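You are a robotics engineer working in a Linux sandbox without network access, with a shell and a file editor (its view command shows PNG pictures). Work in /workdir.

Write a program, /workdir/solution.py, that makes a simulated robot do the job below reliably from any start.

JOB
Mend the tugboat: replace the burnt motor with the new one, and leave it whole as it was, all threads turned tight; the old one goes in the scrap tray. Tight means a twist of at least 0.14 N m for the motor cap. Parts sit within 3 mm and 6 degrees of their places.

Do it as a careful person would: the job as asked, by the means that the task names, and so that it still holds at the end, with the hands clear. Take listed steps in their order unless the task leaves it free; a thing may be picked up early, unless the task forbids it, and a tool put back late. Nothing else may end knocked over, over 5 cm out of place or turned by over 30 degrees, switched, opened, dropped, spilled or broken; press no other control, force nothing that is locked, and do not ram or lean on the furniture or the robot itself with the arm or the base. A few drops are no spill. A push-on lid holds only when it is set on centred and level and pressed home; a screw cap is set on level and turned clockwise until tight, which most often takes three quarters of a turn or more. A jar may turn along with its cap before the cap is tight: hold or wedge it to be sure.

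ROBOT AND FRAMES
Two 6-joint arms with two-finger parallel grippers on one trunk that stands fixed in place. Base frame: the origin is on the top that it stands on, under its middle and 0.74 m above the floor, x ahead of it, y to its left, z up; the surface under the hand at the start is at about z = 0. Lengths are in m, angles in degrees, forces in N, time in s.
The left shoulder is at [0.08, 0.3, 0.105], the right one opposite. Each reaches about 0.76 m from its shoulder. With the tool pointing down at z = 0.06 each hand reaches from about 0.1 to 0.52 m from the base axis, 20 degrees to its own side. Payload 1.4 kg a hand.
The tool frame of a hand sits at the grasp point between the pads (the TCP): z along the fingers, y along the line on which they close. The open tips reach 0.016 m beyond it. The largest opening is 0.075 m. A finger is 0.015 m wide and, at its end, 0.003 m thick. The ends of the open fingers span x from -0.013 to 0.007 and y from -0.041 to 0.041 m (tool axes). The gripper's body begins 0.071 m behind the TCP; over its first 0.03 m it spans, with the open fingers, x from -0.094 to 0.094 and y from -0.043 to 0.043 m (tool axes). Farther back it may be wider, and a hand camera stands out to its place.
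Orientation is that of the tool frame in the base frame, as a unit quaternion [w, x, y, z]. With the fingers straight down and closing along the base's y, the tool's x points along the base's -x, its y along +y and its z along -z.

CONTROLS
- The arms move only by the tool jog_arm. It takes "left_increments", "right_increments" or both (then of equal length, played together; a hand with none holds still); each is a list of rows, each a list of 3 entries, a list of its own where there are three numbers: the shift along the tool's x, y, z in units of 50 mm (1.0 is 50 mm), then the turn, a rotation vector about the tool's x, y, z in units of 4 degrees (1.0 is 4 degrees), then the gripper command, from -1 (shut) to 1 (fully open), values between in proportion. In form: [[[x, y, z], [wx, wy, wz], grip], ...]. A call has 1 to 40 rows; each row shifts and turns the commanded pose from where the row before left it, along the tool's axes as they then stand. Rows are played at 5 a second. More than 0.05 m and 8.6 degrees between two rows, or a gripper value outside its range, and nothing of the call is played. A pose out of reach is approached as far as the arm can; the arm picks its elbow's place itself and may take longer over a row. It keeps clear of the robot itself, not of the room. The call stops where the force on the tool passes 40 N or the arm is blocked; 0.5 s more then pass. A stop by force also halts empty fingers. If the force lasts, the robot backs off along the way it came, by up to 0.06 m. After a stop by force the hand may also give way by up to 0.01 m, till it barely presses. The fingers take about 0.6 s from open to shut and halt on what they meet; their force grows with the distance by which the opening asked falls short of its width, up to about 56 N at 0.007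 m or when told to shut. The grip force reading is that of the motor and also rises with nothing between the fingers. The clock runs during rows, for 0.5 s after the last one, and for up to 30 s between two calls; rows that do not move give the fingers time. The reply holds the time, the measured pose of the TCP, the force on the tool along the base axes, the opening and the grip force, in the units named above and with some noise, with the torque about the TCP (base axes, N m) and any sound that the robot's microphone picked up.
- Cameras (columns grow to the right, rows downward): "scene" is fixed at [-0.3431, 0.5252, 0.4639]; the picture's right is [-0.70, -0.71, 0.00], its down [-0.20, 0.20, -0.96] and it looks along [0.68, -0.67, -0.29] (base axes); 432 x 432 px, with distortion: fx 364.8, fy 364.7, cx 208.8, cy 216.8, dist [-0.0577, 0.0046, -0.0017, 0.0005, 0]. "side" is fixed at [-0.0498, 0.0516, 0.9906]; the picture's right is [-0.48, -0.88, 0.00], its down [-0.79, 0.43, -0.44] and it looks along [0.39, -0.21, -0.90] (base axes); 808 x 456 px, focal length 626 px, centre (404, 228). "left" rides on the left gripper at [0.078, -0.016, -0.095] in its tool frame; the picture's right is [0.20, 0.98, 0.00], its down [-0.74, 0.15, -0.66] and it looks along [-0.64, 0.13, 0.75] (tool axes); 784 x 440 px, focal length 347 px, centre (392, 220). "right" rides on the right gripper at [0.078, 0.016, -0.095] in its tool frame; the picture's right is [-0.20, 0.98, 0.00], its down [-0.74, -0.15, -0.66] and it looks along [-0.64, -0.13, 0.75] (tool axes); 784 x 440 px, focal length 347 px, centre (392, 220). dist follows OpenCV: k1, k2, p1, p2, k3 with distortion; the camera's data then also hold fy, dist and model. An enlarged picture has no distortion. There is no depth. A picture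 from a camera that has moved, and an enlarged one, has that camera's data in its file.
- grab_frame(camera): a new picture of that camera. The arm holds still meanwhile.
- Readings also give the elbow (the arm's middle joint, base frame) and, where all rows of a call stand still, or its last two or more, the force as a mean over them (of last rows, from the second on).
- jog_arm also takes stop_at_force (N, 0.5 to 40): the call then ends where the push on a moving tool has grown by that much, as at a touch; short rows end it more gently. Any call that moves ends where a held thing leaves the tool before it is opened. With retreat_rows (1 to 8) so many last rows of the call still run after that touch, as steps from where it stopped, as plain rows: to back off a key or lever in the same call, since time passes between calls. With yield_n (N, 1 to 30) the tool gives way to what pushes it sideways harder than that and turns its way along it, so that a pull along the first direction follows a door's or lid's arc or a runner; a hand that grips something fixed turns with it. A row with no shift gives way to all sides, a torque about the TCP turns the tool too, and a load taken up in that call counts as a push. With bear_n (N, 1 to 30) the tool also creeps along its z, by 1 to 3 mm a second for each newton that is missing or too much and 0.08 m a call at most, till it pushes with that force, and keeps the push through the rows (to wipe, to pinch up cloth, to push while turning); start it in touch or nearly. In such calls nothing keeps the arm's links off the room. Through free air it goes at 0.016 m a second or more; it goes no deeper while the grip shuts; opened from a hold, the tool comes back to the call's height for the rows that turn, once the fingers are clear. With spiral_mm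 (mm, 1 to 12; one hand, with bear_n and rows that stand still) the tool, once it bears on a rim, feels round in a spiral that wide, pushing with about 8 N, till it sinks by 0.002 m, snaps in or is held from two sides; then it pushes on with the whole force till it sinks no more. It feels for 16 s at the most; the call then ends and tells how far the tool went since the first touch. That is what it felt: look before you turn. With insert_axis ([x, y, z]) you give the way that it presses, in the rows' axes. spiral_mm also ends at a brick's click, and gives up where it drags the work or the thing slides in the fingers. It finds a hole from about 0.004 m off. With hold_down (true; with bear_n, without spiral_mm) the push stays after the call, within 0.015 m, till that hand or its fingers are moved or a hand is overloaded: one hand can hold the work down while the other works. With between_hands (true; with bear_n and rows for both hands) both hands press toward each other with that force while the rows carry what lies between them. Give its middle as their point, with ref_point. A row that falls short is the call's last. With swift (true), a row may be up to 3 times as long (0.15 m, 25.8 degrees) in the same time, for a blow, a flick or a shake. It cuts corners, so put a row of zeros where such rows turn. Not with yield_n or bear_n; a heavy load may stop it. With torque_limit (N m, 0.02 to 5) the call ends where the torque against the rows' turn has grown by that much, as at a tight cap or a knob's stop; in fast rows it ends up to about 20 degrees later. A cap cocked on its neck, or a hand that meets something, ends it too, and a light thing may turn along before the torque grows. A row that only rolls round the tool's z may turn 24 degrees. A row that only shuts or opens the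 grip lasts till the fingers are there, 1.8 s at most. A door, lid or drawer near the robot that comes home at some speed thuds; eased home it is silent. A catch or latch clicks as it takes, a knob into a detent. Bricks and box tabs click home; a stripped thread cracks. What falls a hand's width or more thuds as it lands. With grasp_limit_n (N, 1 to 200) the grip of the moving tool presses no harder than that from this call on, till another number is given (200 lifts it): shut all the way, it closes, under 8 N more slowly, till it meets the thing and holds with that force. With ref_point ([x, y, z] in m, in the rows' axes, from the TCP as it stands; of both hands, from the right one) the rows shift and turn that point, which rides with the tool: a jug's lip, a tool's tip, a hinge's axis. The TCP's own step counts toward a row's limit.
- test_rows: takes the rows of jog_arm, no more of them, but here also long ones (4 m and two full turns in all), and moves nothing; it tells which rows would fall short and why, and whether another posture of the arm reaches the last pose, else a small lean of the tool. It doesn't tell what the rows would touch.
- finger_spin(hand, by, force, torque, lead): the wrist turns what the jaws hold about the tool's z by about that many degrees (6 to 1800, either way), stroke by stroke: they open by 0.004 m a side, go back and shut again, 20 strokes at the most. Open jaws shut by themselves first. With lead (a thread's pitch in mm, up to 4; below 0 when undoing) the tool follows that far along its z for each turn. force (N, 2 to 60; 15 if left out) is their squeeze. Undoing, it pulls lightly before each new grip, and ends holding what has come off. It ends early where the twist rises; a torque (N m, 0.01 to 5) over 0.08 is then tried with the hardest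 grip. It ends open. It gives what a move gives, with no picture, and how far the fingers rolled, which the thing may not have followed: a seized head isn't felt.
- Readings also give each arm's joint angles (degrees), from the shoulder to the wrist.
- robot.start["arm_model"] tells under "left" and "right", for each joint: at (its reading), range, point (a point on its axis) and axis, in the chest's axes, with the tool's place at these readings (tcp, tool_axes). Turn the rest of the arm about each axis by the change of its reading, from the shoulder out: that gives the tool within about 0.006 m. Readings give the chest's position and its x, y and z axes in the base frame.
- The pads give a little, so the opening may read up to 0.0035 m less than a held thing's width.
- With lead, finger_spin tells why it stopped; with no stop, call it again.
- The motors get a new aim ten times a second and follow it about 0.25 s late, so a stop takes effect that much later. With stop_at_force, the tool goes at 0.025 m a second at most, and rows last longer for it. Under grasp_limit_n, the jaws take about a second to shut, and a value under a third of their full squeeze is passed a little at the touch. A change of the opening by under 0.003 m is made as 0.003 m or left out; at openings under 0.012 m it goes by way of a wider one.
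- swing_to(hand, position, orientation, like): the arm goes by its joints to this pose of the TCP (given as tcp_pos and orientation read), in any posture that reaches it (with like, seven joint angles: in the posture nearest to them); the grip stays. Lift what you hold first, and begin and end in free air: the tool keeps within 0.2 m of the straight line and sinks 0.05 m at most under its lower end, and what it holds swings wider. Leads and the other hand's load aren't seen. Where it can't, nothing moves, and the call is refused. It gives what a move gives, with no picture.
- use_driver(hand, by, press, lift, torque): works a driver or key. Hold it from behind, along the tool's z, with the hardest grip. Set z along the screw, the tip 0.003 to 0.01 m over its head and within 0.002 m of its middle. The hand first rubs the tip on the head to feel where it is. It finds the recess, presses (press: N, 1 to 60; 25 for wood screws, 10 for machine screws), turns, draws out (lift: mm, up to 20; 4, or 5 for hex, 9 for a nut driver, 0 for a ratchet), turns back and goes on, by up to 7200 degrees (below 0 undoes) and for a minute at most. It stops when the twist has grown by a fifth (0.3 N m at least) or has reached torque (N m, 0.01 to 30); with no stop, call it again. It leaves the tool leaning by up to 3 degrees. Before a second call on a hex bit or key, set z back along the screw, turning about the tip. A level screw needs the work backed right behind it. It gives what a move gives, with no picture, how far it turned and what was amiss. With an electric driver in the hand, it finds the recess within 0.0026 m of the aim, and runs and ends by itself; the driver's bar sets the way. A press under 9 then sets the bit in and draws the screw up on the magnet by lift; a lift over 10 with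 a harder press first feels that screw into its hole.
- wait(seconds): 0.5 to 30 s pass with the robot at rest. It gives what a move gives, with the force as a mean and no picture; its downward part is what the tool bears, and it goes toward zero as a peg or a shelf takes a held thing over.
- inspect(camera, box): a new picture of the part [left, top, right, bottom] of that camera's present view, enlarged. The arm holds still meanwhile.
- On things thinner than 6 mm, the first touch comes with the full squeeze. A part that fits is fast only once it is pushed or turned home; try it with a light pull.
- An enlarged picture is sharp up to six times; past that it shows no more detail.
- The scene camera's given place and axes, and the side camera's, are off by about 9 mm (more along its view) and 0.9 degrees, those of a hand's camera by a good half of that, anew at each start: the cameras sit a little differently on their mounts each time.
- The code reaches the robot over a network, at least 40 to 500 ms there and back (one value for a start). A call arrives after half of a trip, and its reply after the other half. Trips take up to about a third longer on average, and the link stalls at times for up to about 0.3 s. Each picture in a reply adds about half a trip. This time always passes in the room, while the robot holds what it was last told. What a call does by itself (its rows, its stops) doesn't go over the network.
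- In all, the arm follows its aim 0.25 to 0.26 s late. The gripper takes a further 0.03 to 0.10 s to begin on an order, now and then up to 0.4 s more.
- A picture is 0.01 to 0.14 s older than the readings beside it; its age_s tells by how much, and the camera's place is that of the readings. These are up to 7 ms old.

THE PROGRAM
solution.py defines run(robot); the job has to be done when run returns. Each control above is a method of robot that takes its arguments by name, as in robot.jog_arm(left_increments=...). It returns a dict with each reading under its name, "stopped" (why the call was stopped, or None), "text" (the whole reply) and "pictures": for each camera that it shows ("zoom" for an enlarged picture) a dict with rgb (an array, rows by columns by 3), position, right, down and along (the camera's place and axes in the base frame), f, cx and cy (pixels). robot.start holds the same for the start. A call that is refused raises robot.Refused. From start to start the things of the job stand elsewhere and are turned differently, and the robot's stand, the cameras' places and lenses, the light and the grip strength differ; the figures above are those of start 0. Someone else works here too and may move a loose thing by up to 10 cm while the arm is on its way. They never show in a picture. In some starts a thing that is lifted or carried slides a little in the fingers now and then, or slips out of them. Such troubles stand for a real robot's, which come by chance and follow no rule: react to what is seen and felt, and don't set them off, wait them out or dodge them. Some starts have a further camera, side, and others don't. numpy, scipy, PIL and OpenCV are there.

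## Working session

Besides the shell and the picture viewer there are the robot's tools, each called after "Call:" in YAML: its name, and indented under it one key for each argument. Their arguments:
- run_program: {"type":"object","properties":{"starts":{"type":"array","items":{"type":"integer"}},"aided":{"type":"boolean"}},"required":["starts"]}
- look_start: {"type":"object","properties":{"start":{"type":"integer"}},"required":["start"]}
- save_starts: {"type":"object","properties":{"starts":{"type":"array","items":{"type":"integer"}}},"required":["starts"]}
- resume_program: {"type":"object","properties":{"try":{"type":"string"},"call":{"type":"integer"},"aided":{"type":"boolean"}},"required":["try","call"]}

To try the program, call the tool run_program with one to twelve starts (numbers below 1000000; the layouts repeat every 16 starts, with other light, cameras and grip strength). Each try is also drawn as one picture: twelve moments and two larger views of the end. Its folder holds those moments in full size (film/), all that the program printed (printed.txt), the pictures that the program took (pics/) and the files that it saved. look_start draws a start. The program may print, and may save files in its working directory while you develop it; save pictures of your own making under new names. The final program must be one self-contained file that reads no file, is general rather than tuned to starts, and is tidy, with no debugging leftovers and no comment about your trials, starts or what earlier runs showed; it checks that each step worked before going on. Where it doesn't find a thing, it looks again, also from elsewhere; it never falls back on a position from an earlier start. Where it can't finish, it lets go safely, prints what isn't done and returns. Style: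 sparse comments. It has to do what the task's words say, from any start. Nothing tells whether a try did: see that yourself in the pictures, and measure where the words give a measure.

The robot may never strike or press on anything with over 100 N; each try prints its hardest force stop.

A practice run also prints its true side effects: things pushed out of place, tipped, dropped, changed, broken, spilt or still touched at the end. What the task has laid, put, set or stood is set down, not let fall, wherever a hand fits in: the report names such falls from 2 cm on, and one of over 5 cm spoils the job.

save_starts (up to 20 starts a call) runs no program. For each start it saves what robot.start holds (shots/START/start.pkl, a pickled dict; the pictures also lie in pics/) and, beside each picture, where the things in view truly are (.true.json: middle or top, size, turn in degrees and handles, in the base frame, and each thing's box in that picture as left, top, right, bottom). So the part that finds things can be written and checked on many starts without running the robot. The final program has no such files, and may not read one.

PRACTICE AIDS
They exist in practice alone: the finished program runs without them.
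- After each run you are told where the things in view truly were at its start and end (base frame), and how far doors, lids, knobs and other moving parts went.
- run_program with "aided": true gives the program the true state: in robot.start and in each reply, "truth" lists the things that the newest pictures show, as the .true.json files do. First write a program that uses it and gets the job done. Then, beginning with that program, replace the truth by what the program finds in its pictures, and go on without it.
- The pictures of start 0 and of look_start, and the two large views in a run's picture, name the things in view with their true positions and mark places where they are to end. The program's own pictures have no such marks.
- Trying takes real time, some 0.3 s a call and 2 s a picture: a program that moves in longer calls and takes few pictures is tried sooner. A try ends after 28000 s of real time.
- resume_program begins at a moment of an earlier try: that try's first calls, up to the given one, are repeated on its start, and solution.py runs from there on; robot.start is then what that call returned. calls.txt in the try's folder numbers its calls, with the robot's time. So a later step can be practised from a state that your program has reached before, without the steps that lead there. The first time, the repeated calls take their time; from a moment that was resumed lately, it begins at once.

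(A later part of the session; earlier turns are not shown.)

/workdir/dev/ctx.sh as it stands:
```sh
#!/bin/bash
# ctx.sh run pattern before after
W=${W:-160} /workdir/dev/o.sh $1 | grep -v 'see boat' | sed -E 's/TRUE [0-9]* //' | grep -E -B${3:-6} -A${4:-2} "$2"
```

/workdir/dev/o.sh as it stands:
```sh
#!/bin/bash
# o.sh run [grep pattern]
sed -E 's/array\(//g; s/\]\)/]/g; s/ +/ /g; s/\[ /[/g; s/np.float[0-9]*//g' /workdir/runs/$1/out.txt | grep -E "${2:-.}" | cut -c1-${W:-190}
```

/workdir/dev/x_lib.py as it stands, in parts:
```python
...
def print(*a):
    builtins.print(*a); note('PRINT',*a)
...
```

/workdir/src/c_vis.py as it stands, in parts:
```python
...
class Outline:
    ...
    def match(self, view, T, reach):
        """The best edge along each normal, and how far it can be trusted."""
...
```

View /tmp/a.png

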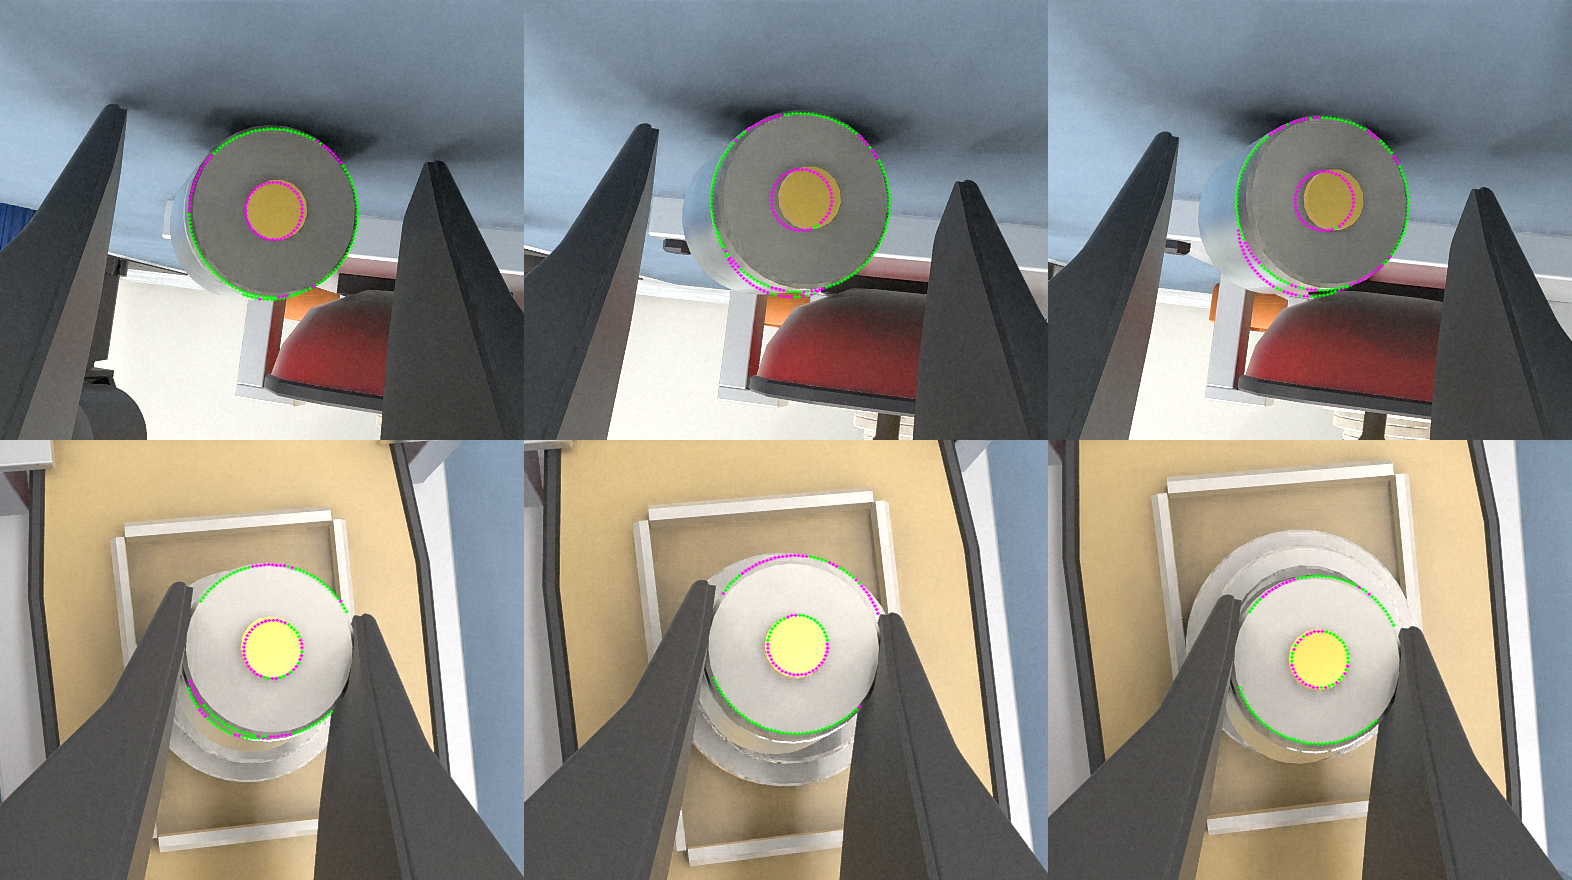

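```bash
cd /workdir; dev/ctx.sh 037_start75 '^.414. measure' 12 0; dev/ctx.sh 037_start77 '^.215. steer' 0 22 | cut -c1-130; dev/o.sh 037_start77 'choose new'; cat > /tmp/v.py <<'E'
import re,glob
for f in sorted(glob.glob('/workdir/runs/03[347]_*/out.txt')):
    for l in open(f):
        m=re.match(r'\[(\d+)\] measure (cabin|cap|burnt motor) ([\d.]+) (\d+) \[(.*?)\]',l)
        if m:
            v=[float(x) for x in m[5].split()]
            if float(m[3])<0.6 or max(map(abs,v[:3]))>3 or max(map(abs,v[3:]))>60: print(f.split('/')[3],re.sub(' +',' ',l.strip())[:150])
E
python3 /tmp/v.py | head -50
```

```text
[402] seated cap 0.45406942999005884 [0.397, -0.01, 0.071] 0 [0.056, 0.085]
[402] STEP put the cabin back
[402] real 661 cpu 56
[402] choose cabin right 0 6 1.1 0.3 1
[405] see cabin 0.98 275 [-2.3 1.4 -0.4 -0.1 -3.1 3. ]
[407] see cabin 0.97 309 [0.4 0.3 0.1 0.6 1.4 -2.1]
[407] steer cabin [1.12 0.25 1.69] 0.4
[409] see cabin 0.81 340 [-1.3 0.1 -0.3 0.3 1.1 3.8]
[409] steer cabin [0.12 1.43 0.51] 0.5
[411] see cabin 0.8 343 [0.3 -0.1 0. -1.3 -0.6 -0.2]
[411] steer cabin [0.18 -0.17 0.64] 0.2
[412] clasp cabin 0.0524 0.0542 [0.266, -0.076, 0.036] 0 [0.0, 0.072]
[414] measure cabin 0.19 76 [3.8 -1. 0.9 -11.8 -75.3 -1.2] [0.263, -0.073, 0.082] 21 [0.035, 0.13]
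[215] steer new motor [0.08 0.98 -0.83] 0.1
[216] clasp new motor 0.0228 0.0244 [0.396, 0.089, 0.077] 5 [0.058, 0.096]
[218] measure new motor 0.73 139 [-1.2 0.1 -8. 11.4 -73.1 -13.2] [0.394, 0.091, 0.11] 5 [0.091, 0.129]
[218] target new motor 1.0 [388.64 85.7 45.39]
[221] measure new motor 0.8 148 [0.1 -0. -0.1 -1.4 1.1 -4.2] [0.398, 0.093, 0.091] 1 [0.073, 0.108]
[224] measure new motor 0.77 142 [0.1 -0.1 -0.1 -3.1 0.6 -3.1] [0.4, 0.089, 0.088] 1 [0.07, 0.105]
[224] steer new motor [-1.83 0.24 0.48] 0.4
[227] measure new motor 0.74 135 [-0. 0. 0.1 -1.9 0.4 -3.8] [0.398, 0.089, 0.082] 1 [0.064, 0.1]
[227] steer new motor [0.33 0.14 -1.92] 0.4
[230] measure new motor 0.72 99 [-0.3 0.1 0.5 1.5 -5.1 -1.1] [0.398, 0.09, 0.075] 1 [0.057, 0.093]
[230] insert new motor [0. 0.] [0.12 -0.12] 12.6 [-4.1 0.2 5.3] [0.398, 0.09, 0.075] 1 [0.057, 0.093]
[233] measure new motor 0.72 100 [0. 0. -0. -0.7 0.3 -0.7] [0.397, 0.09, 0.075] 1 [0.057, 0.093]
[233] insert new motor [-0.09 0.08] [-0.16 -0.35] 12.6 [-0.5 0.3 5.4] [0.397, 0.09, 0.075] 1 [0.057, 0.093]
[236] measure new motor 0.76 143 [0.3 -0.1 -0.4 -3.2 4.9 -2.3] [0.4, 0.087, 0.077] 1 [0.059, 0.095]
[236] insert new motor [-0.03 0.21] [2.44 1.66] 14.6 [-1.1 -1.1 6.7] [0.4, 0.087, 0.077] 1 [0.059, 0.095]
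[239] measure new motor 0.73 124 [-0.1 0.1 0.2 -1.6 -2. -3.6] [0.398, 0.089, 0.075] 1 [0.058, 0.093]
[239] insert new motor [-0.76 -0.29] [0.07 -0.27] 13.1 [-2.3 -0.7 5.3] [0.398, 0.089, 0.075] 1 [0.058, 0.093]
[242] measure new motor 0.73 102 [-0.1 0. 0.2 0.5 -2. -0.3] [0.397, 0.09, 0.075] 1 [0.057, 0.093]
[242] insert new motor [-0.78 -0.21] [-0.02 -0.46] 12.6 [-2.9 1.2 2.1] [0.397, 0.09, 0.075] 1 [0.057, 0.093]
[245] measure new motor 0.74 139 [0.3 -0.1 -0.4 -2.6 4. -1.8] [0.4, 0.086, 0.077] 1 [0.059, 0.095]
[245] insert new motor [-0.78 -0.07] [2.93 1.28] 14.7 [-0.5 -1.8 4.7] [0.4, 0.086, 0.077] 1 [0.059, 0.095]
[248] measure new motor 0.77 142 [-0. -0. 0. -4.3 0.3 -5. ] [0.398, 0.089, 0.076] 1 [0.058, 0.094]
[248] insert new motor [-1.66 -0.46] [0.25 -0.17] 13.6 [-2.3 -0.1 6. ] [0.398, 0.089, 0.076] 1 [0.058, 0.094]
[161] choose new motor left 0 6 2.2 1.1 1
[199] choose new motor left 17 1 1.2 0.5 1
034_start48 [710] measure cabin 0.81 339 [ -0.1 -0. -0.4 23.5 -66.9 4. ] TRUE 710 [0.157, -0.122, 0.085] 3 [0.046, 0.124]
034_start52 [162] measure cap 0.57 96 [ 0.3 0.3 -0.7 -3.7 58.3 0.1] TRUE 162 [0.404, -0.004, 0.109] 2 [0.094, 0.125]
034_start56 [333] measure cap 0.59 127 [-1.4 -0.3 0.2 2. -6.6 -2.7] TRUE 333 [0.247, 0.04, 0.072] 0 [0.058, 0.087]
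037_start68 [155] measure cap 0.59 96 [-0.4 0. -0.9 -3.8 7.6 -4.5] TRUE 155 [0.402, -0.002, 0.114] 2 [0.098, 0.129]
037_start73 [45] measure cabin 0.98 253 [ 2.3 -0.2 7.2 6.3 -127.4 2.2] TRUE 45 [0.345, 0.038, 0.124] 7 [0.084, 0.165]
037_start73 [92] measure cap 0.59 127 [ -2.2 -0.2 -0.1 23. -62.5 -2. ] TRUE 92 [0.347, 0.04, 0.073] 0 [0.058, 0.087]
037_start75 [54] measure cabin 0.94 255 [ 1.3 -0.1 3.5 4.1 -6.5 7.2] TRUE 54 [0.397, -0.01, 0.133] 1 [0.096, 0.17]
037_start75 [414] measure cabin 0.19 76 [ 3.8 -1. 0.9 -11.8 -75.3 -1.2] TRUE 414 [0.263, -0.073, 0.082] 21 [0.035, 0.13]
037_start75 [417] measure cabin 0.2 79 [ -4.7 0.9 -2. -16. -37.7 8.3] TRUE 417 [0.396, -0.007, 0.131] 21 [0.084, 0.179]
037_start75 [420] measure cabin 0.18 72 [ 3.9 0.1 0.7 -0.5 -76.9 9.9] TRUE 420 [0.396, -0.008, 0.132] 22 [0.084, 0.179]
037_start75 [423] measure cabin 0.21 79 [ -4.2 0.6 0.1 -19. -75.5 8.5] TRUE 423 [0.396, -0.007, 0.131] 21 [0.084, 0.178]
037_start75 [426] measure cabin 0.22 85 [ -2.5 0.2 0. 2.2 -64.6 7.5] TRUE 426 [0.396, -0.004, 0.13] 17 [0.084, 0.176]
037_start76 [223] measure cap 0.74 124 [ 3.3 -0.3 2. -1.9 -56.7 -3. ] TRUE 223 [0.398, 0.093, 0.107] 5 [0.09, 0.124]
037_start77 [41] measure cabin 0.94 246 [ 0.4 0. 2.7 3.4 -74.7 -0.7] TRUE 41 [0.446, 0.27, 0.09] 5 [0.051, 0.129]
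```

```bash
cd /workdir; ls; ls src dev; wc -l src/*; cat dev/mk.sh
```

```text
__pycache__
dev
mont.py
pics
runs
shots
solution.py
src
src_031
src_033
src_old
start0
dev:
arm.py
armmodel.py
ba.py
ba2.py
boatviews.pkl
ctx.sh
dbg.py
e1.py
e10.py
e11.py
e12.py
e13.py
e14.py
e15.py
e16.py
e17.py
e18.py
e19.py
e2.py
e20.py
e21.py
e22.py
e3.py
e30.py
e4.py
e5.py
e6.py
e7.py
e8.py
e9.py
ed.py
exp2.py
explib.py
fpar.json
kin.py
mk.sh
model.py
o.sh
out.txt
par.json
par2.json
sh.py
t1.py
t10.py
t11.py
t12.py
t13.py
t14.py
t2.py
t3.py
t4.py
t5.py
t6.py
t7.py
t8.py
t9.py
u1.py
u2.py
v1.py
v2.py
v3.py
v4.py
vis.py
x_lib.py

src:
a_geo.py
b_arm.py
c_vis.py
d_model.py
e_things.py
f_sight.py
g_plan.py
h_job.py
  167 src/a_geo.py
  115 src/b_arm.py
  190 src/c_vis.py
  110 src/d_model.py
  110 src/e_things.py
  235 src/f_sight.py
  167 src/g_plan.py
  362 src/h_job.py
 1456 total
#!/bin/bash
# usage: mk.sh [last step count] [resume state file]
cd /workdir; { cat src/[a-y]_*.py dev/x_lib.py; echo "LAST=${1:-9}"; echo "RESUME='${2:-}'"; } > solution.py; python3 -m py_compile solution.py
```

```bash
cd /workdir; cat src/a_geo.py src/b_arm.py src/c_vis.py
```

```text
"""Replaces the burnt motor of the tugboat. Lengths in m (model corners in mm), angles in degrees."""
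import cv2
import numpy as np
from scipy.sparse.csgraph import shortest_path
from scipy.spatial import ConvexHull
from scipy.spatial.transform import Rotation as Rot


class Trouble(Exception):
    """The job cannot go on."""


class Mishap(Trouble):
    """A step went wrong and can be tried again."""


# Geometry

def rotv(v):
    v = np.asarray(v, float)
    a = np.sqrt(v @ v)
    if a < 1e-12:
        return np.eye(3)
    x, y, z = v / a
    K = np.array([[0, -z, y], [z, 0, -x], [-y, x, 0]])
    return np.eye(3) + np.sin(a) * K + (1 - np.cos(a)) * K @ K


def logr(R):
    return Rot.from_matrix(R).as_rotvec()


def about(axis, deg):
    a = np.radians(deg)
    i, j = (axis + 1) % 3, (axis + 2) % 3
    R = np.zeros(np.shape(a) + (3, 3))
    R[..., axis, axis] = 1
    R[..., i, i] = R[..., j, j] = np.cos(a)
    R[..., j, i] = np.sin(a)
    R[..., i, j] = -np.sin(a)
    return R


def rx(deg):
    return about(0, deg)


def ry(deg):
    return about(1, deg)


def rz(deg):
    return about(2, deg)


def pose(R=np.eye(3), p=(0, 0, 0)):
    T = np.zeros(np.broadcast_shapes(np.shape(R)[:-2], np.shape(p)[:-1]) + (4, 4))
    T[..., :3, :3], T[..., :3, 3], T[..., 3, 3] = R, p, 1
    return T


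def shift(x=0.0, y=0.0, z=0.0):
    return pose(p=np.stack(np.broadcast_arrays(x, y, z), -1))


def inv(T):
    R = np.swapaxes(T[..., :3, :3], -1, -2)
    return pose(R, -(R @ T[..., :3, 3:])[..., 0])


def apply(T, P):
    P = np.asarray(P, float)
    return P @ np.swapaxes(T[..., :3, :3], -1, -2) + (T[..., None, :3, 3] if P.ndim > 1 else T[..., :3, 3])


def twist(T, x):
    return T @ pose(rotv(x[3:]), x[:3])


def untwist(A, B):
    D = inv(A) @ B
    return np.r_[D[:3, 3], logr(D[:3, :3])]


def gap(A, B):
    """Distance and angle between two poses."""
    x = untwist(A, B)
    return norm(x[:3]), np.degrees(norm(x[3:]))


def between(A, B, step=0.01, turn=5.0):
    d, a = gap(A, B)
    x = untwist(A, B)
    return np.array([twist(A, x * s) for s in np.linspace(0, 1, int(max(d / step, a / turn)) + 2)])


def jacobian(f, n):
    """How the pose f(x) twists with each of the n entries of x."""
    T = f(np.zeros(n))
    return np.array([untwist(T, f(1e-5 * e)) / 1e-5 for e in np.eye(n)]).T


def heading(v):
    return np.degrees(np.arctan2(v[..., 1], v[..., 0]))


def wrap(deg):
    return (deg + 180) % 360 - 180


norm = np.linalg.norm
DOWN = np.diag([-1.0, 1.0, -1.0])


class Chain:
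    """A swivel, three hinges in one plane and a two-joint wrist, measured off the arm model."""

    def __init__(self, model, chest):
        keep = norm(model['axis'], axis=1) > 0.5
        points, axes = np.array(model['point'])[keep] + chest, np.array(model['axis'])[keep]
        sign = np.where([1, 0, 0, 0, 1, 1], np.sign(axes[0, 2]), 1)
        mid = np.array([0, 0, 0, 0, 90, 0])
        at = (np.array(model['at'])[keep] - mid) * sign + mid
        self.lo, self.hi = np.sort((np.array(model['range'])[keep].T - mid) * sign + mid, 0)
        self.base = points[0] * [1, 1, 0]
        wrist = points[4] + axes[4] * ((points[5] - points[4]) @ axes[4])
        flat = (np.array([*points[1:4], wrist]) - self.base) @ rz(at[0]) @ [1, 0, 1j]
        self.shoulder = flat[0]
        self.links = np.diff(flat) * np.exp(1j * np.radians(np.cumsum(at[1:4])))
        self.tip = (model['tcp'] + chest - wrist) @ self.axes(at)

    @staticmethod
    def axes(q):
        return rz(q[..., 0]) @ ry(q[..., 1:4].sum(-1) - 180) @ rx(90 - q[..., 4]) @ rz(-q[..., 5]) @ DOWN

    def bones(self, q):
        """Shoulder, elbow, wrist hinge and wrist."""
        steps = self.links * np.exp(-1j * np.radians(np.cumsum(q[..., 1:4], -1)))
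        flat = self.shoulder + np.cumsum(np.concatenate([0 * steps[..., :1], steps], -1), -1)
        a = np.radians(q[..., :1])
        return self.base + np.stack([flat.real * np.cos(a), flat.real * np.sin(a), flat.imag], -1)

    def fk(self, q):
        R = self.axes(q)
        return pose(R, self.bones(q)[..., 3, :] + R @ self.tip)

    def ik(self, T):
        """Joint angles with the elbow up; NaN where the pose is too far."""
        R = T[..., :3, :3]
        wrist = T[..., :3, 3] - R @ self.tip - self.base
        swivel = heading(wrist)
        M = rz(-swivel) @ R @ DOWN
        pitch = np.degrees(np.arctan2(M[..., 0, 2], M[..., 2, 2])) + 180
        side = 90 + np.degrees(np.arcsin(np.clip(M[..., 1, 2], -1, 1)))
        roll = -np.degrees(np.arctan2(M[..., 1, 0], M[..., 1, 1]))
        upper, fore, last = self.links
        w = np.hypot(wrist[..., 0], wrist[..., 1]) + 1j * wrist[..., 2] - self.shoulder
        w = w - last * np.exp(-1j * np.radians(pitch))
        cos = (abs(w) ** 2 + abs(upper) ** 2 - abs(fore) ** 2) / (2 * abs(w) * abs(upper))
        arm = w / abs(w) * abs(upper) * np.exp(1j * np.arccos(np.where(abs(cos) < 1, cos, np.nan)))
        lift = np.degrees(np.angle(upper * arm.conj()))
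        bend = np.degrees(np.angle(fore * (w - arm).conj())) - lift
        return np.stack([swivel, lift, wrap(bend - 90) + 90, wrap(pitch - lift - bend), side, roll], -1)

    def room(self, q):
        """Least distance of the joints from their limits."""
        return np.nan_to_num(np.minimum(q - self.lo, self.hi - q).min(-1), nan=-90)


# Arms

class Arm:
    """One arm. Its readings differ from the truth by joint offsets, which the looks estimate."""
    STILL = np.array([0.04, 0.05, 0.05, 0.08, 0.08, 0.2])
    RUN_UP = np.array([0.5, 0.7, 0.8, -1.0, 0.9, 0.7])
    STIFFNESS = np.array([80, 80, 80, 10, 10, 10])

    def __init__(self, robot, side):
        self.robot, self.side = robot, side
        self.chain = Chain(robot.start['arm_model'][side], np.array(robot.start['chest position']))
        self.read(robot.start)
        self.aim, self.lag, self.way = self.q, np.array([0.3, 1.0, 1.0, 1.2, 0.9, 0.6]), np.zeros(6)
        self.bias, self.drift, self.looked_from = np.zeros(6), np.zeros(6), self.q
        self.grip, self.load, self.heard, self.sighted, self.glimpses = 1.0, None, '', False, []
        self.guarded, self.barred = False, []
        picture = robot.start['pictures'][side]
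        axes = Rot.from_matrix(np.transpose([picture[k] for k in ('right', 'down', 'along')]))
        self.eye, self.gain = inv(self.T) @ pose(axes.as_matrix(), picture['position']), np.float32(1 / 255)

    def read(self, reply):
        s = self.side
        R = Rot.from_quat(np.roll(reply[s + '_orientation'], -1)).as_matrix()
        self.q = self.chain.ik(pose(R, reply[s + '_tcp_pos']))
        self.width = reply[s + '_gripper_width']
        self.force, self.torque = np.array(reply[s + '_ft_force']), np.array(reply[s + '_wrist_torque'])

    @property
    def T(self):
        return self.fk(self.q)

    @property
    def camera(self):
        return self.T @ self.eye

    def fk(self, q):
        return self.chain.fk(q + self.bias + self.drift)

    def ik(self, T):
        return self.chain.ik(T) - self.bias - self.drift

    def posture(self, q):
        """The right arm's joint angles, mirrored for the left one."""
        return np.array(q, float) if self.side == 'right' else np.multiply(q, [-1, 1, 1, 1, -1, -1]) + [0, 0, 0, 0, 180, 0]

    def send(self, aims, rest=0, **options):
        """Plays joint aims as rows; returns why the motion stopped, if it did."""
        rows, stopped = [], None
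        for q in aims:
            D = untwist(self.chain.fk(self.aim), self.chain.fk(q))
            n = int(max(norm(D[:3]) / 0.048, norm(D[3:]) / 0.145)) + 1
            rows += [[(rotv(-D[3:] * i / n) @ D[:3] / n / 0.05).tolist(), (np.degrees(D[3:]) / n / 4).tolist(), self.grip]
                     for i in range(n)]
            self.aim = q
        rows += [[[0, 0, 0], [0, 0, 0], self.grip]] * rest
        while rows and not stopped:
            reply = self.robot.jog_arm(**{self.side + '_increments': rows[:40]}, **options)
            self.read(reply)
            self.heard = ''.join(line for line in reply['text'].split('\n') if 'heard' in line) or self.heard
            rows, stopped, self.guarded = rows[40:], reply['stopped'], 'would meet' in reply['text']
        if stopped:
            self.aim = self.q
        if self.load and self.width < self.load.width(self.T) - 0.008:
            thing, self.load = self.load, None
            thing.lose()
            raise Mishap(f'the {thing.name} slipped out of the fingers')
        return stopped

    def follow(self, path, free=True):
        """Runs along joint angles, leading each joint by the lag that its friction causes. In free air
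        the lead is taken off at the end, and what is still missed corrects the idea of the commanded pose."""
        start = at = self.q
        lead, way, aims = np.clip(self.aim - at, -self.lag, self.lag), self.way, []
        for q in path:
            moving = abs(q - at) > self.STILL
            way = np.where(moving, np.sign(q - at), way)
            lead, at = np.where(moving, way * self.lag, lead), np.where(moving, q, at)
            aims.append(np.clip(at + lead, self.chain.lo + 0.3, self.chain.hi - 0.3))
        if self.send(aims + aims[-1:] * 2 + [at] * free):
            raise Mishap('the arm was stopped on its way')
        if free and not self.guarded:
            miss = (at - self.q) * (at != start)
            note('miss', miss) if abs(miss).max() > 1.5 else 0
            small = np.clip(miss, -0.5, 0.5)
            self.lag = np.clip(self.lag + 0.2 * small * way * (way == -self.way), 0.1, 2.0)
            self.aim = at - np.clip(miss, -2, 2) + 0.35 * small
        self.way = way

    def line(self, T, step=0.012, free=True):
        path = self.ik(between(self.T, T, step)[1:])
        if self.chain.room(path).min() < -4:
            raise Mishap('a pose is out of reach')
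        self.follow(path, free)

    def land(self, T, free=True):
        """Comes down onto a pose with a run-up of every joint, as a short step would stick or jump."""
        q = self.ik(T)
        path = self.ik(between(self.T, self.fk(q - self.RUN_UP))[1:]) if self.chain.room(q) > -2 else q[None]
        if self.chain.room(path).min() < -2:
            raise Mishap('a pose is out of reach')
        self.follow([*path, path[-1], q], free)
        if self.guarded:
            self.barred.append(q)
            raise Mishap('the hand would meet the robot')

    def bearing(self, q, force):
        """The aim that pushes straight down with a force, without a twist, from the posture q."""
        sinks = (self.fk(q)[2, 3] - self.fk(q + 1e-3 * np.eye(6))[:, 2, 3]) / np.radians(1e-3)
        return q + np.degrees(force * sinks / self.STIFFNESS)

    def fingers(self, width, force=200):
        self.grip = float(np.clip(width / 0.0375 - 1, -1, 1))
        self.send([self.q], 2 if width else 6, grasp_limit_n=force)


# Pictures

ANY = (np.nan,) * 3
OPPONENT = np.array([[0.33, 1.0, 0.5], [0.33, -1.0, 0.5], [0.33, 0.0, -1.0]], np.float32)


class Solid:
    """A convex body of one colour."""

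    def __init__(self, corners, colour=ANY, edges=True):
        self.v, self.colour, self.edges = np.asarray(corners, float) / 1000, colour, edges
        faces = ConvexHull(self.v).equations
        self.planes = faces[np.unique(faces.round(5), axis=0, return_index=True)[1]]

    def placed(self, T):
        normals = self.planes[:, :3] @ T[:3, :3].T
        return normals, self.planes[:, 3] - normals @ T[:3, 3]

    def depth(self, T, rays):
        """Depth at which each ray from the origin enters the body placed at T."""
        normals, offsets = self.placed(T)
        slope = rays @ normals.T
        t = -offsets / np.where(abs(slope) < 1e-12, 1e-12, slope)
        enter, leave = np.where(slope < 0, t, -np.inf).max(1), np.where(slope >= 0, t, np.inf).min(1)
        return np.where((enter < leave) & (enter > 0), enter, np.inf)


class View:
    """A picture, with the bodies (in the camera's frame) that may hide what is looked for."""

    def __init__(self, img, f, centre, blocks=()):
        self.img, self.f, self.c, self.blocks = img, f, centre, list(blocks)
        self.size = np.array(img.shape[1::-1])
        self.soft = cv2.GaussianBlur(img, (0, 0), 0.7)

    def shrunk(self, k):
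        k = max(1, int(round(k)))
        img = cv2.resize(self.img, None, fx=1 / k, fy=1 / k, interpolation=cv2.INTER_AREA)
        return View(img, self.f / k, (self.c + 0.5) / k - 0.5, self.blocks)

    def pixels(self, P):
        return P[..., :2] / np.maximum(P[..., 2:], 1e-3) * self.f + self.c

    def rays(self, uv):
        return np.concatenate([(uv - self.c) / self.f, np.ones(uv.shape[:-1] + (1,))], -1)

    def inside(self, uv, margin=3):
        return ((uv >= margin) & (uv < self.size - margin)).all(-1)

    def sample(self, uv, img=None):
        return cv2.remap(self.soft if img is None else img, uv.astype(np.float32), None, cv2.INTER_LINEAR,
                         borderMode=cv2.BORDER_REPLICATE)

    def hidden(self, margin):
        """Mask of the pixels within a margin of the blocking bodies."""
        mask = np.zeros(self.img.shape[:2], np.uint8)
        for solid, T in self.blocks:
            P = apply(T, solid.v)
            if P[:, 2].max() > 0:
                cv2.fillConvexPoly(mask, cv2.convexHull(np.clip(self.pixels(P), -1e5, 1e5).astype(np.int32)), 1)
        return cv2.dilate(mask, np.ones((2 * margin + 1,) * 2, np.uint8))


def step_score(inner, outer, step):
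    """The share of an expected colour step that two colours show; any contrast counts for ANY."""
    seen, wanted = (inner - outer) @ OPPONENT, step @ OPPONENT
    size, contrast = norm(wanted, axis=-1), norm(seen, axis=-1)
    along = (seen * wanted).sum(-1) / size
    across = np.sqrt(np.maximum(contrast ** 2 - along ** 2, 0))
    return np.where(np.isnan(size), 0.4 * np.tanh(contrast / 0.15), (along - 0.5 * across) / size)


class Outline:
    """Points on the visible silhouettes of a model, each with the colour step expected there."""

    def __init__(self, view, model, T, ground, spacing=4.0):
        found = [np.zeros((0, 6))]
        for k, solid in enumerate(model):
            P = apply(T, solid.v)
            if not solid.edges or P[:, 2].min() < 0.01:
                continue
            uv = view.pixels(P)
            a = cv2.convexHull(uv.astype(np.float32), returnPoints=False).ravel()
            b = np.roll(a, -1)
            side = uv[b] - uv[a]
            length = np.hypot(*side.T) + 1e-9
            ends = np.cumsum(length)
            n = int(np.clip(ends[-1] / spacing, 8, 400))
            at = (np.arange(n) + 0.5) * ends[-1] / n
            i = np.searchsorted(ends, at)
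            f = 1 - (ends[i] - at) / length[i]
            f = f * P[a[i], 2] / (f * P[a[i], 2] + (1 - f) * P[b[i], 2])
            points = solid.v[a[i]] + f[:, None] * (solid.v[b[i]] - solid.v[a[i]])
            found.append(np.c_[points, side[i, 1] / length[i], -side[i, 0] / length[i], np.full(n, k)])
        found = np.concatenate(found)
        found = found[view.inside(view.pixels(apply(T, found[:, :3])))]
        points, normals, owner = found[:, :3], found[:, 3:5], found[:, 5]
        P = apply(T, points)
        across = np.array([-0.4, -1.6, 0.4, 1.6])[:, None, None]
        rays = view.rays(view.pixels(P) + across * normals).reshape(-1, 3)
        scene = [(solid, T) for solid in model] + view.blocks
        depths = np.array([s.depth(at, rays) for s, at in scene] + [np.full(len(rays), 1e3)])
        hit, depth = depths.argmin(0).reshape(4, -1), depths.min(0).reshape(4, -1)
        colour = np.array([s.colour for s in model] + [ANY] * len(view.blocks) + [ground])[hit]
        step = colour[0] - colour[2]
        mixed = (abs(colour[::2] - colour[1::2]).sum(-1) > 0.05).any(0)
        ok = (hit[0] == owner) & (depth[2] > P[:, 2] - 0.0015) & ~mixed & ~(norm(step, axis=1) < 0.12)
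        self.points, self.normals, self.step, self.owner = points[ok], normals[ok], step[ok], owner[ok]

    def match(self, view, T, reach):
        """The best edge along each normal, and how far it can be trusted."""
        uv = view.pixels(apply(T, self.points))
        k = np.arange(-reach - 2, reach + 2.01, 0.5)
        profile = view.sample(uv[:, None] + k[:, None] * self.normals[:, None])
        score = step_score(profile[:, :-4], profile[:, 4:], self.step[:, None])
        before, at, after, k = score[:, :-2], score[:, 1:-1], score[:, 2:], k[3:-3]
        worth = np.where((at >= before) & (at > after), at, 0) * np.exp(-0.5 * (k / (reach + 0.5)) ** 2)
        best = np.arange(len(uv)), worth.argmax(1)
        a, b, c = before[best], at[best], after[best]
        away = k[best[1]] + np.clip(0.25 * (a - c) / np.minimum(a - 2 * b + c, -1e-9), -1, 1)
        level = max(np.percentile(b, 70), 0.15)
        trust = np.where((worth[best] > 0) & (b > 0.25 * level), np.minimum(b / level, 1), 0)
        return uv + away[:, None] * self.normals, trust

    def misfit(self, view, T, edges):
        P = apply(T, self.points)
        pull = np.c_[self.normals, -(self.normals * P[:, :2]).sum(1) / P[:, 2]] * view.f / P[:, 2:] @ T[:3, :3]
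        return ((edges - view.pixels(P)) * self.normals).sum(1), np.c_[pull, np.cross(self.points, pull)]


class Fit:
    """The pose near a guess (camera frame) that lays a model's outline on the picture's edges."""

    def __init__(self, view, model, guess, spread, ground, start, reaches):
        prior = np.linalg.inv(spread)
        self.T, self.spread, self.share, self.count = start, spread, 0.0, 0
        T = start
        for reach in reaches:
            outline = Outline(view, model, T, ground)
            if len(outline.points) < 12:
                return
            for _ in range(2):
                edges, trust = outline.match(view, T, reach)
                for _ in range(3):
                    miss, J = outline.misfit(view, T, edges)
                    w = trust / (1 + (miss / (0.4 * reach)) ** 2) ** 2 / max(1.0, 0.3 * reach) ** 2
                    H = J.T @ (J * w[:, None]) + prior
                    T = twist(T, np.linalg.solve(H, J.T @ (w * miss) - prior @ untwist(guess, T)))
        good = (trust > 0) & (abs(miss) < 1.0)
        self.T, self.spread, self.share, self.count = T, np.linalg.inv(H), good.mean(), good.sum()
        note(keep=(self, view, outline, good))


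def slide(view, model, T, ground, reach):
    """Turns the line of sight by up to reach pixels onto the best edges; gives a score and the pose."""
    outline = Outline(view, model, T, ground, 6.0)
    if len(outline.points) < 10:
        return 0.0, T
    uv = view.pixels(apply(T, outline.points))
    blurred = cv2.GaussianBlur(view.img, (0, 0), 1.3)
    k = np.arange(-(reach // 2), reach // 2 + 1) * 2.0
    moves = np.stack(np.meshgrid(k, k), -1).reshape(-1, 2)
    at, n = uv[:, None] + moves, 2 * outline.normals[:, None]
    score = step_score(view.sample(at - n, blurred), view.sample(at + n, blurred), outline.step[:, None])
    score = np.clip(score, 0, 0.35).sum(0) / (len(uv) + 5)
    a, b = view.rays(uv.mean(0)), view.rays(uv.mean(0) + moves[score.argmax()])
    return score.max(), pose(rotv(np.cross(a, b) / norm(a) / norm(b))) @ T


def coloured_blobs(view, size, channel):
    """Middles of the patches in which one colour channel stands out, the largest first."""
    main, b, c = np.roll(np.moveaxis(view.soft, -1, 0), -channel, 0)
    mask = (main - np.maximum(b, c) > 0.12 * (main + b + c) + 0.02) & (view.hidden(2) == 0)
    mask = cv2.morphologyEx(mask.astype(np.uint8), cv2.MORPH_OPEN, np.ones((5, 5), np.uint8))
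    _, _, stats, middles = cv2.connectedComponentsWithStats(mask)
    return [middles[i] for i in np.argsort(-stats[:, 4]) if i and stats[i, 4] > size ** 2]


def small_blobs(view, size):
    """Middles of the patches of about that many pixels that have edges all round, the clearest first."""
    img = np.sqrt(view.soft) @ OPPONENT
    free = 1 - view.hidden(3)[..., None]
    gx, gy = (cv2.Sobel(img, -1, *d) * free for d in ((1, 0), (0, 1)))
    xx, xy, yy = (cv2.GaussianBlur(p.sum(-1), (0, 0), 0.4 * size) for p in (gx * gx, gx * gy, gy * gy))
    weakest = xx + yy - np.hypot(xx - yy, 2 * xy)
    top = cv2.dilate(weakest, np.ones((int(size),) * 2, np.uint8))
    rows, cols = np.nonzero((weakest == top) & (weakest > 2 * np.median(weakest[free[..., 0] > 0])))
    return list(np.c_[cols, rows][np.argsort(-weakest[rows, cols])].astype(float))
```

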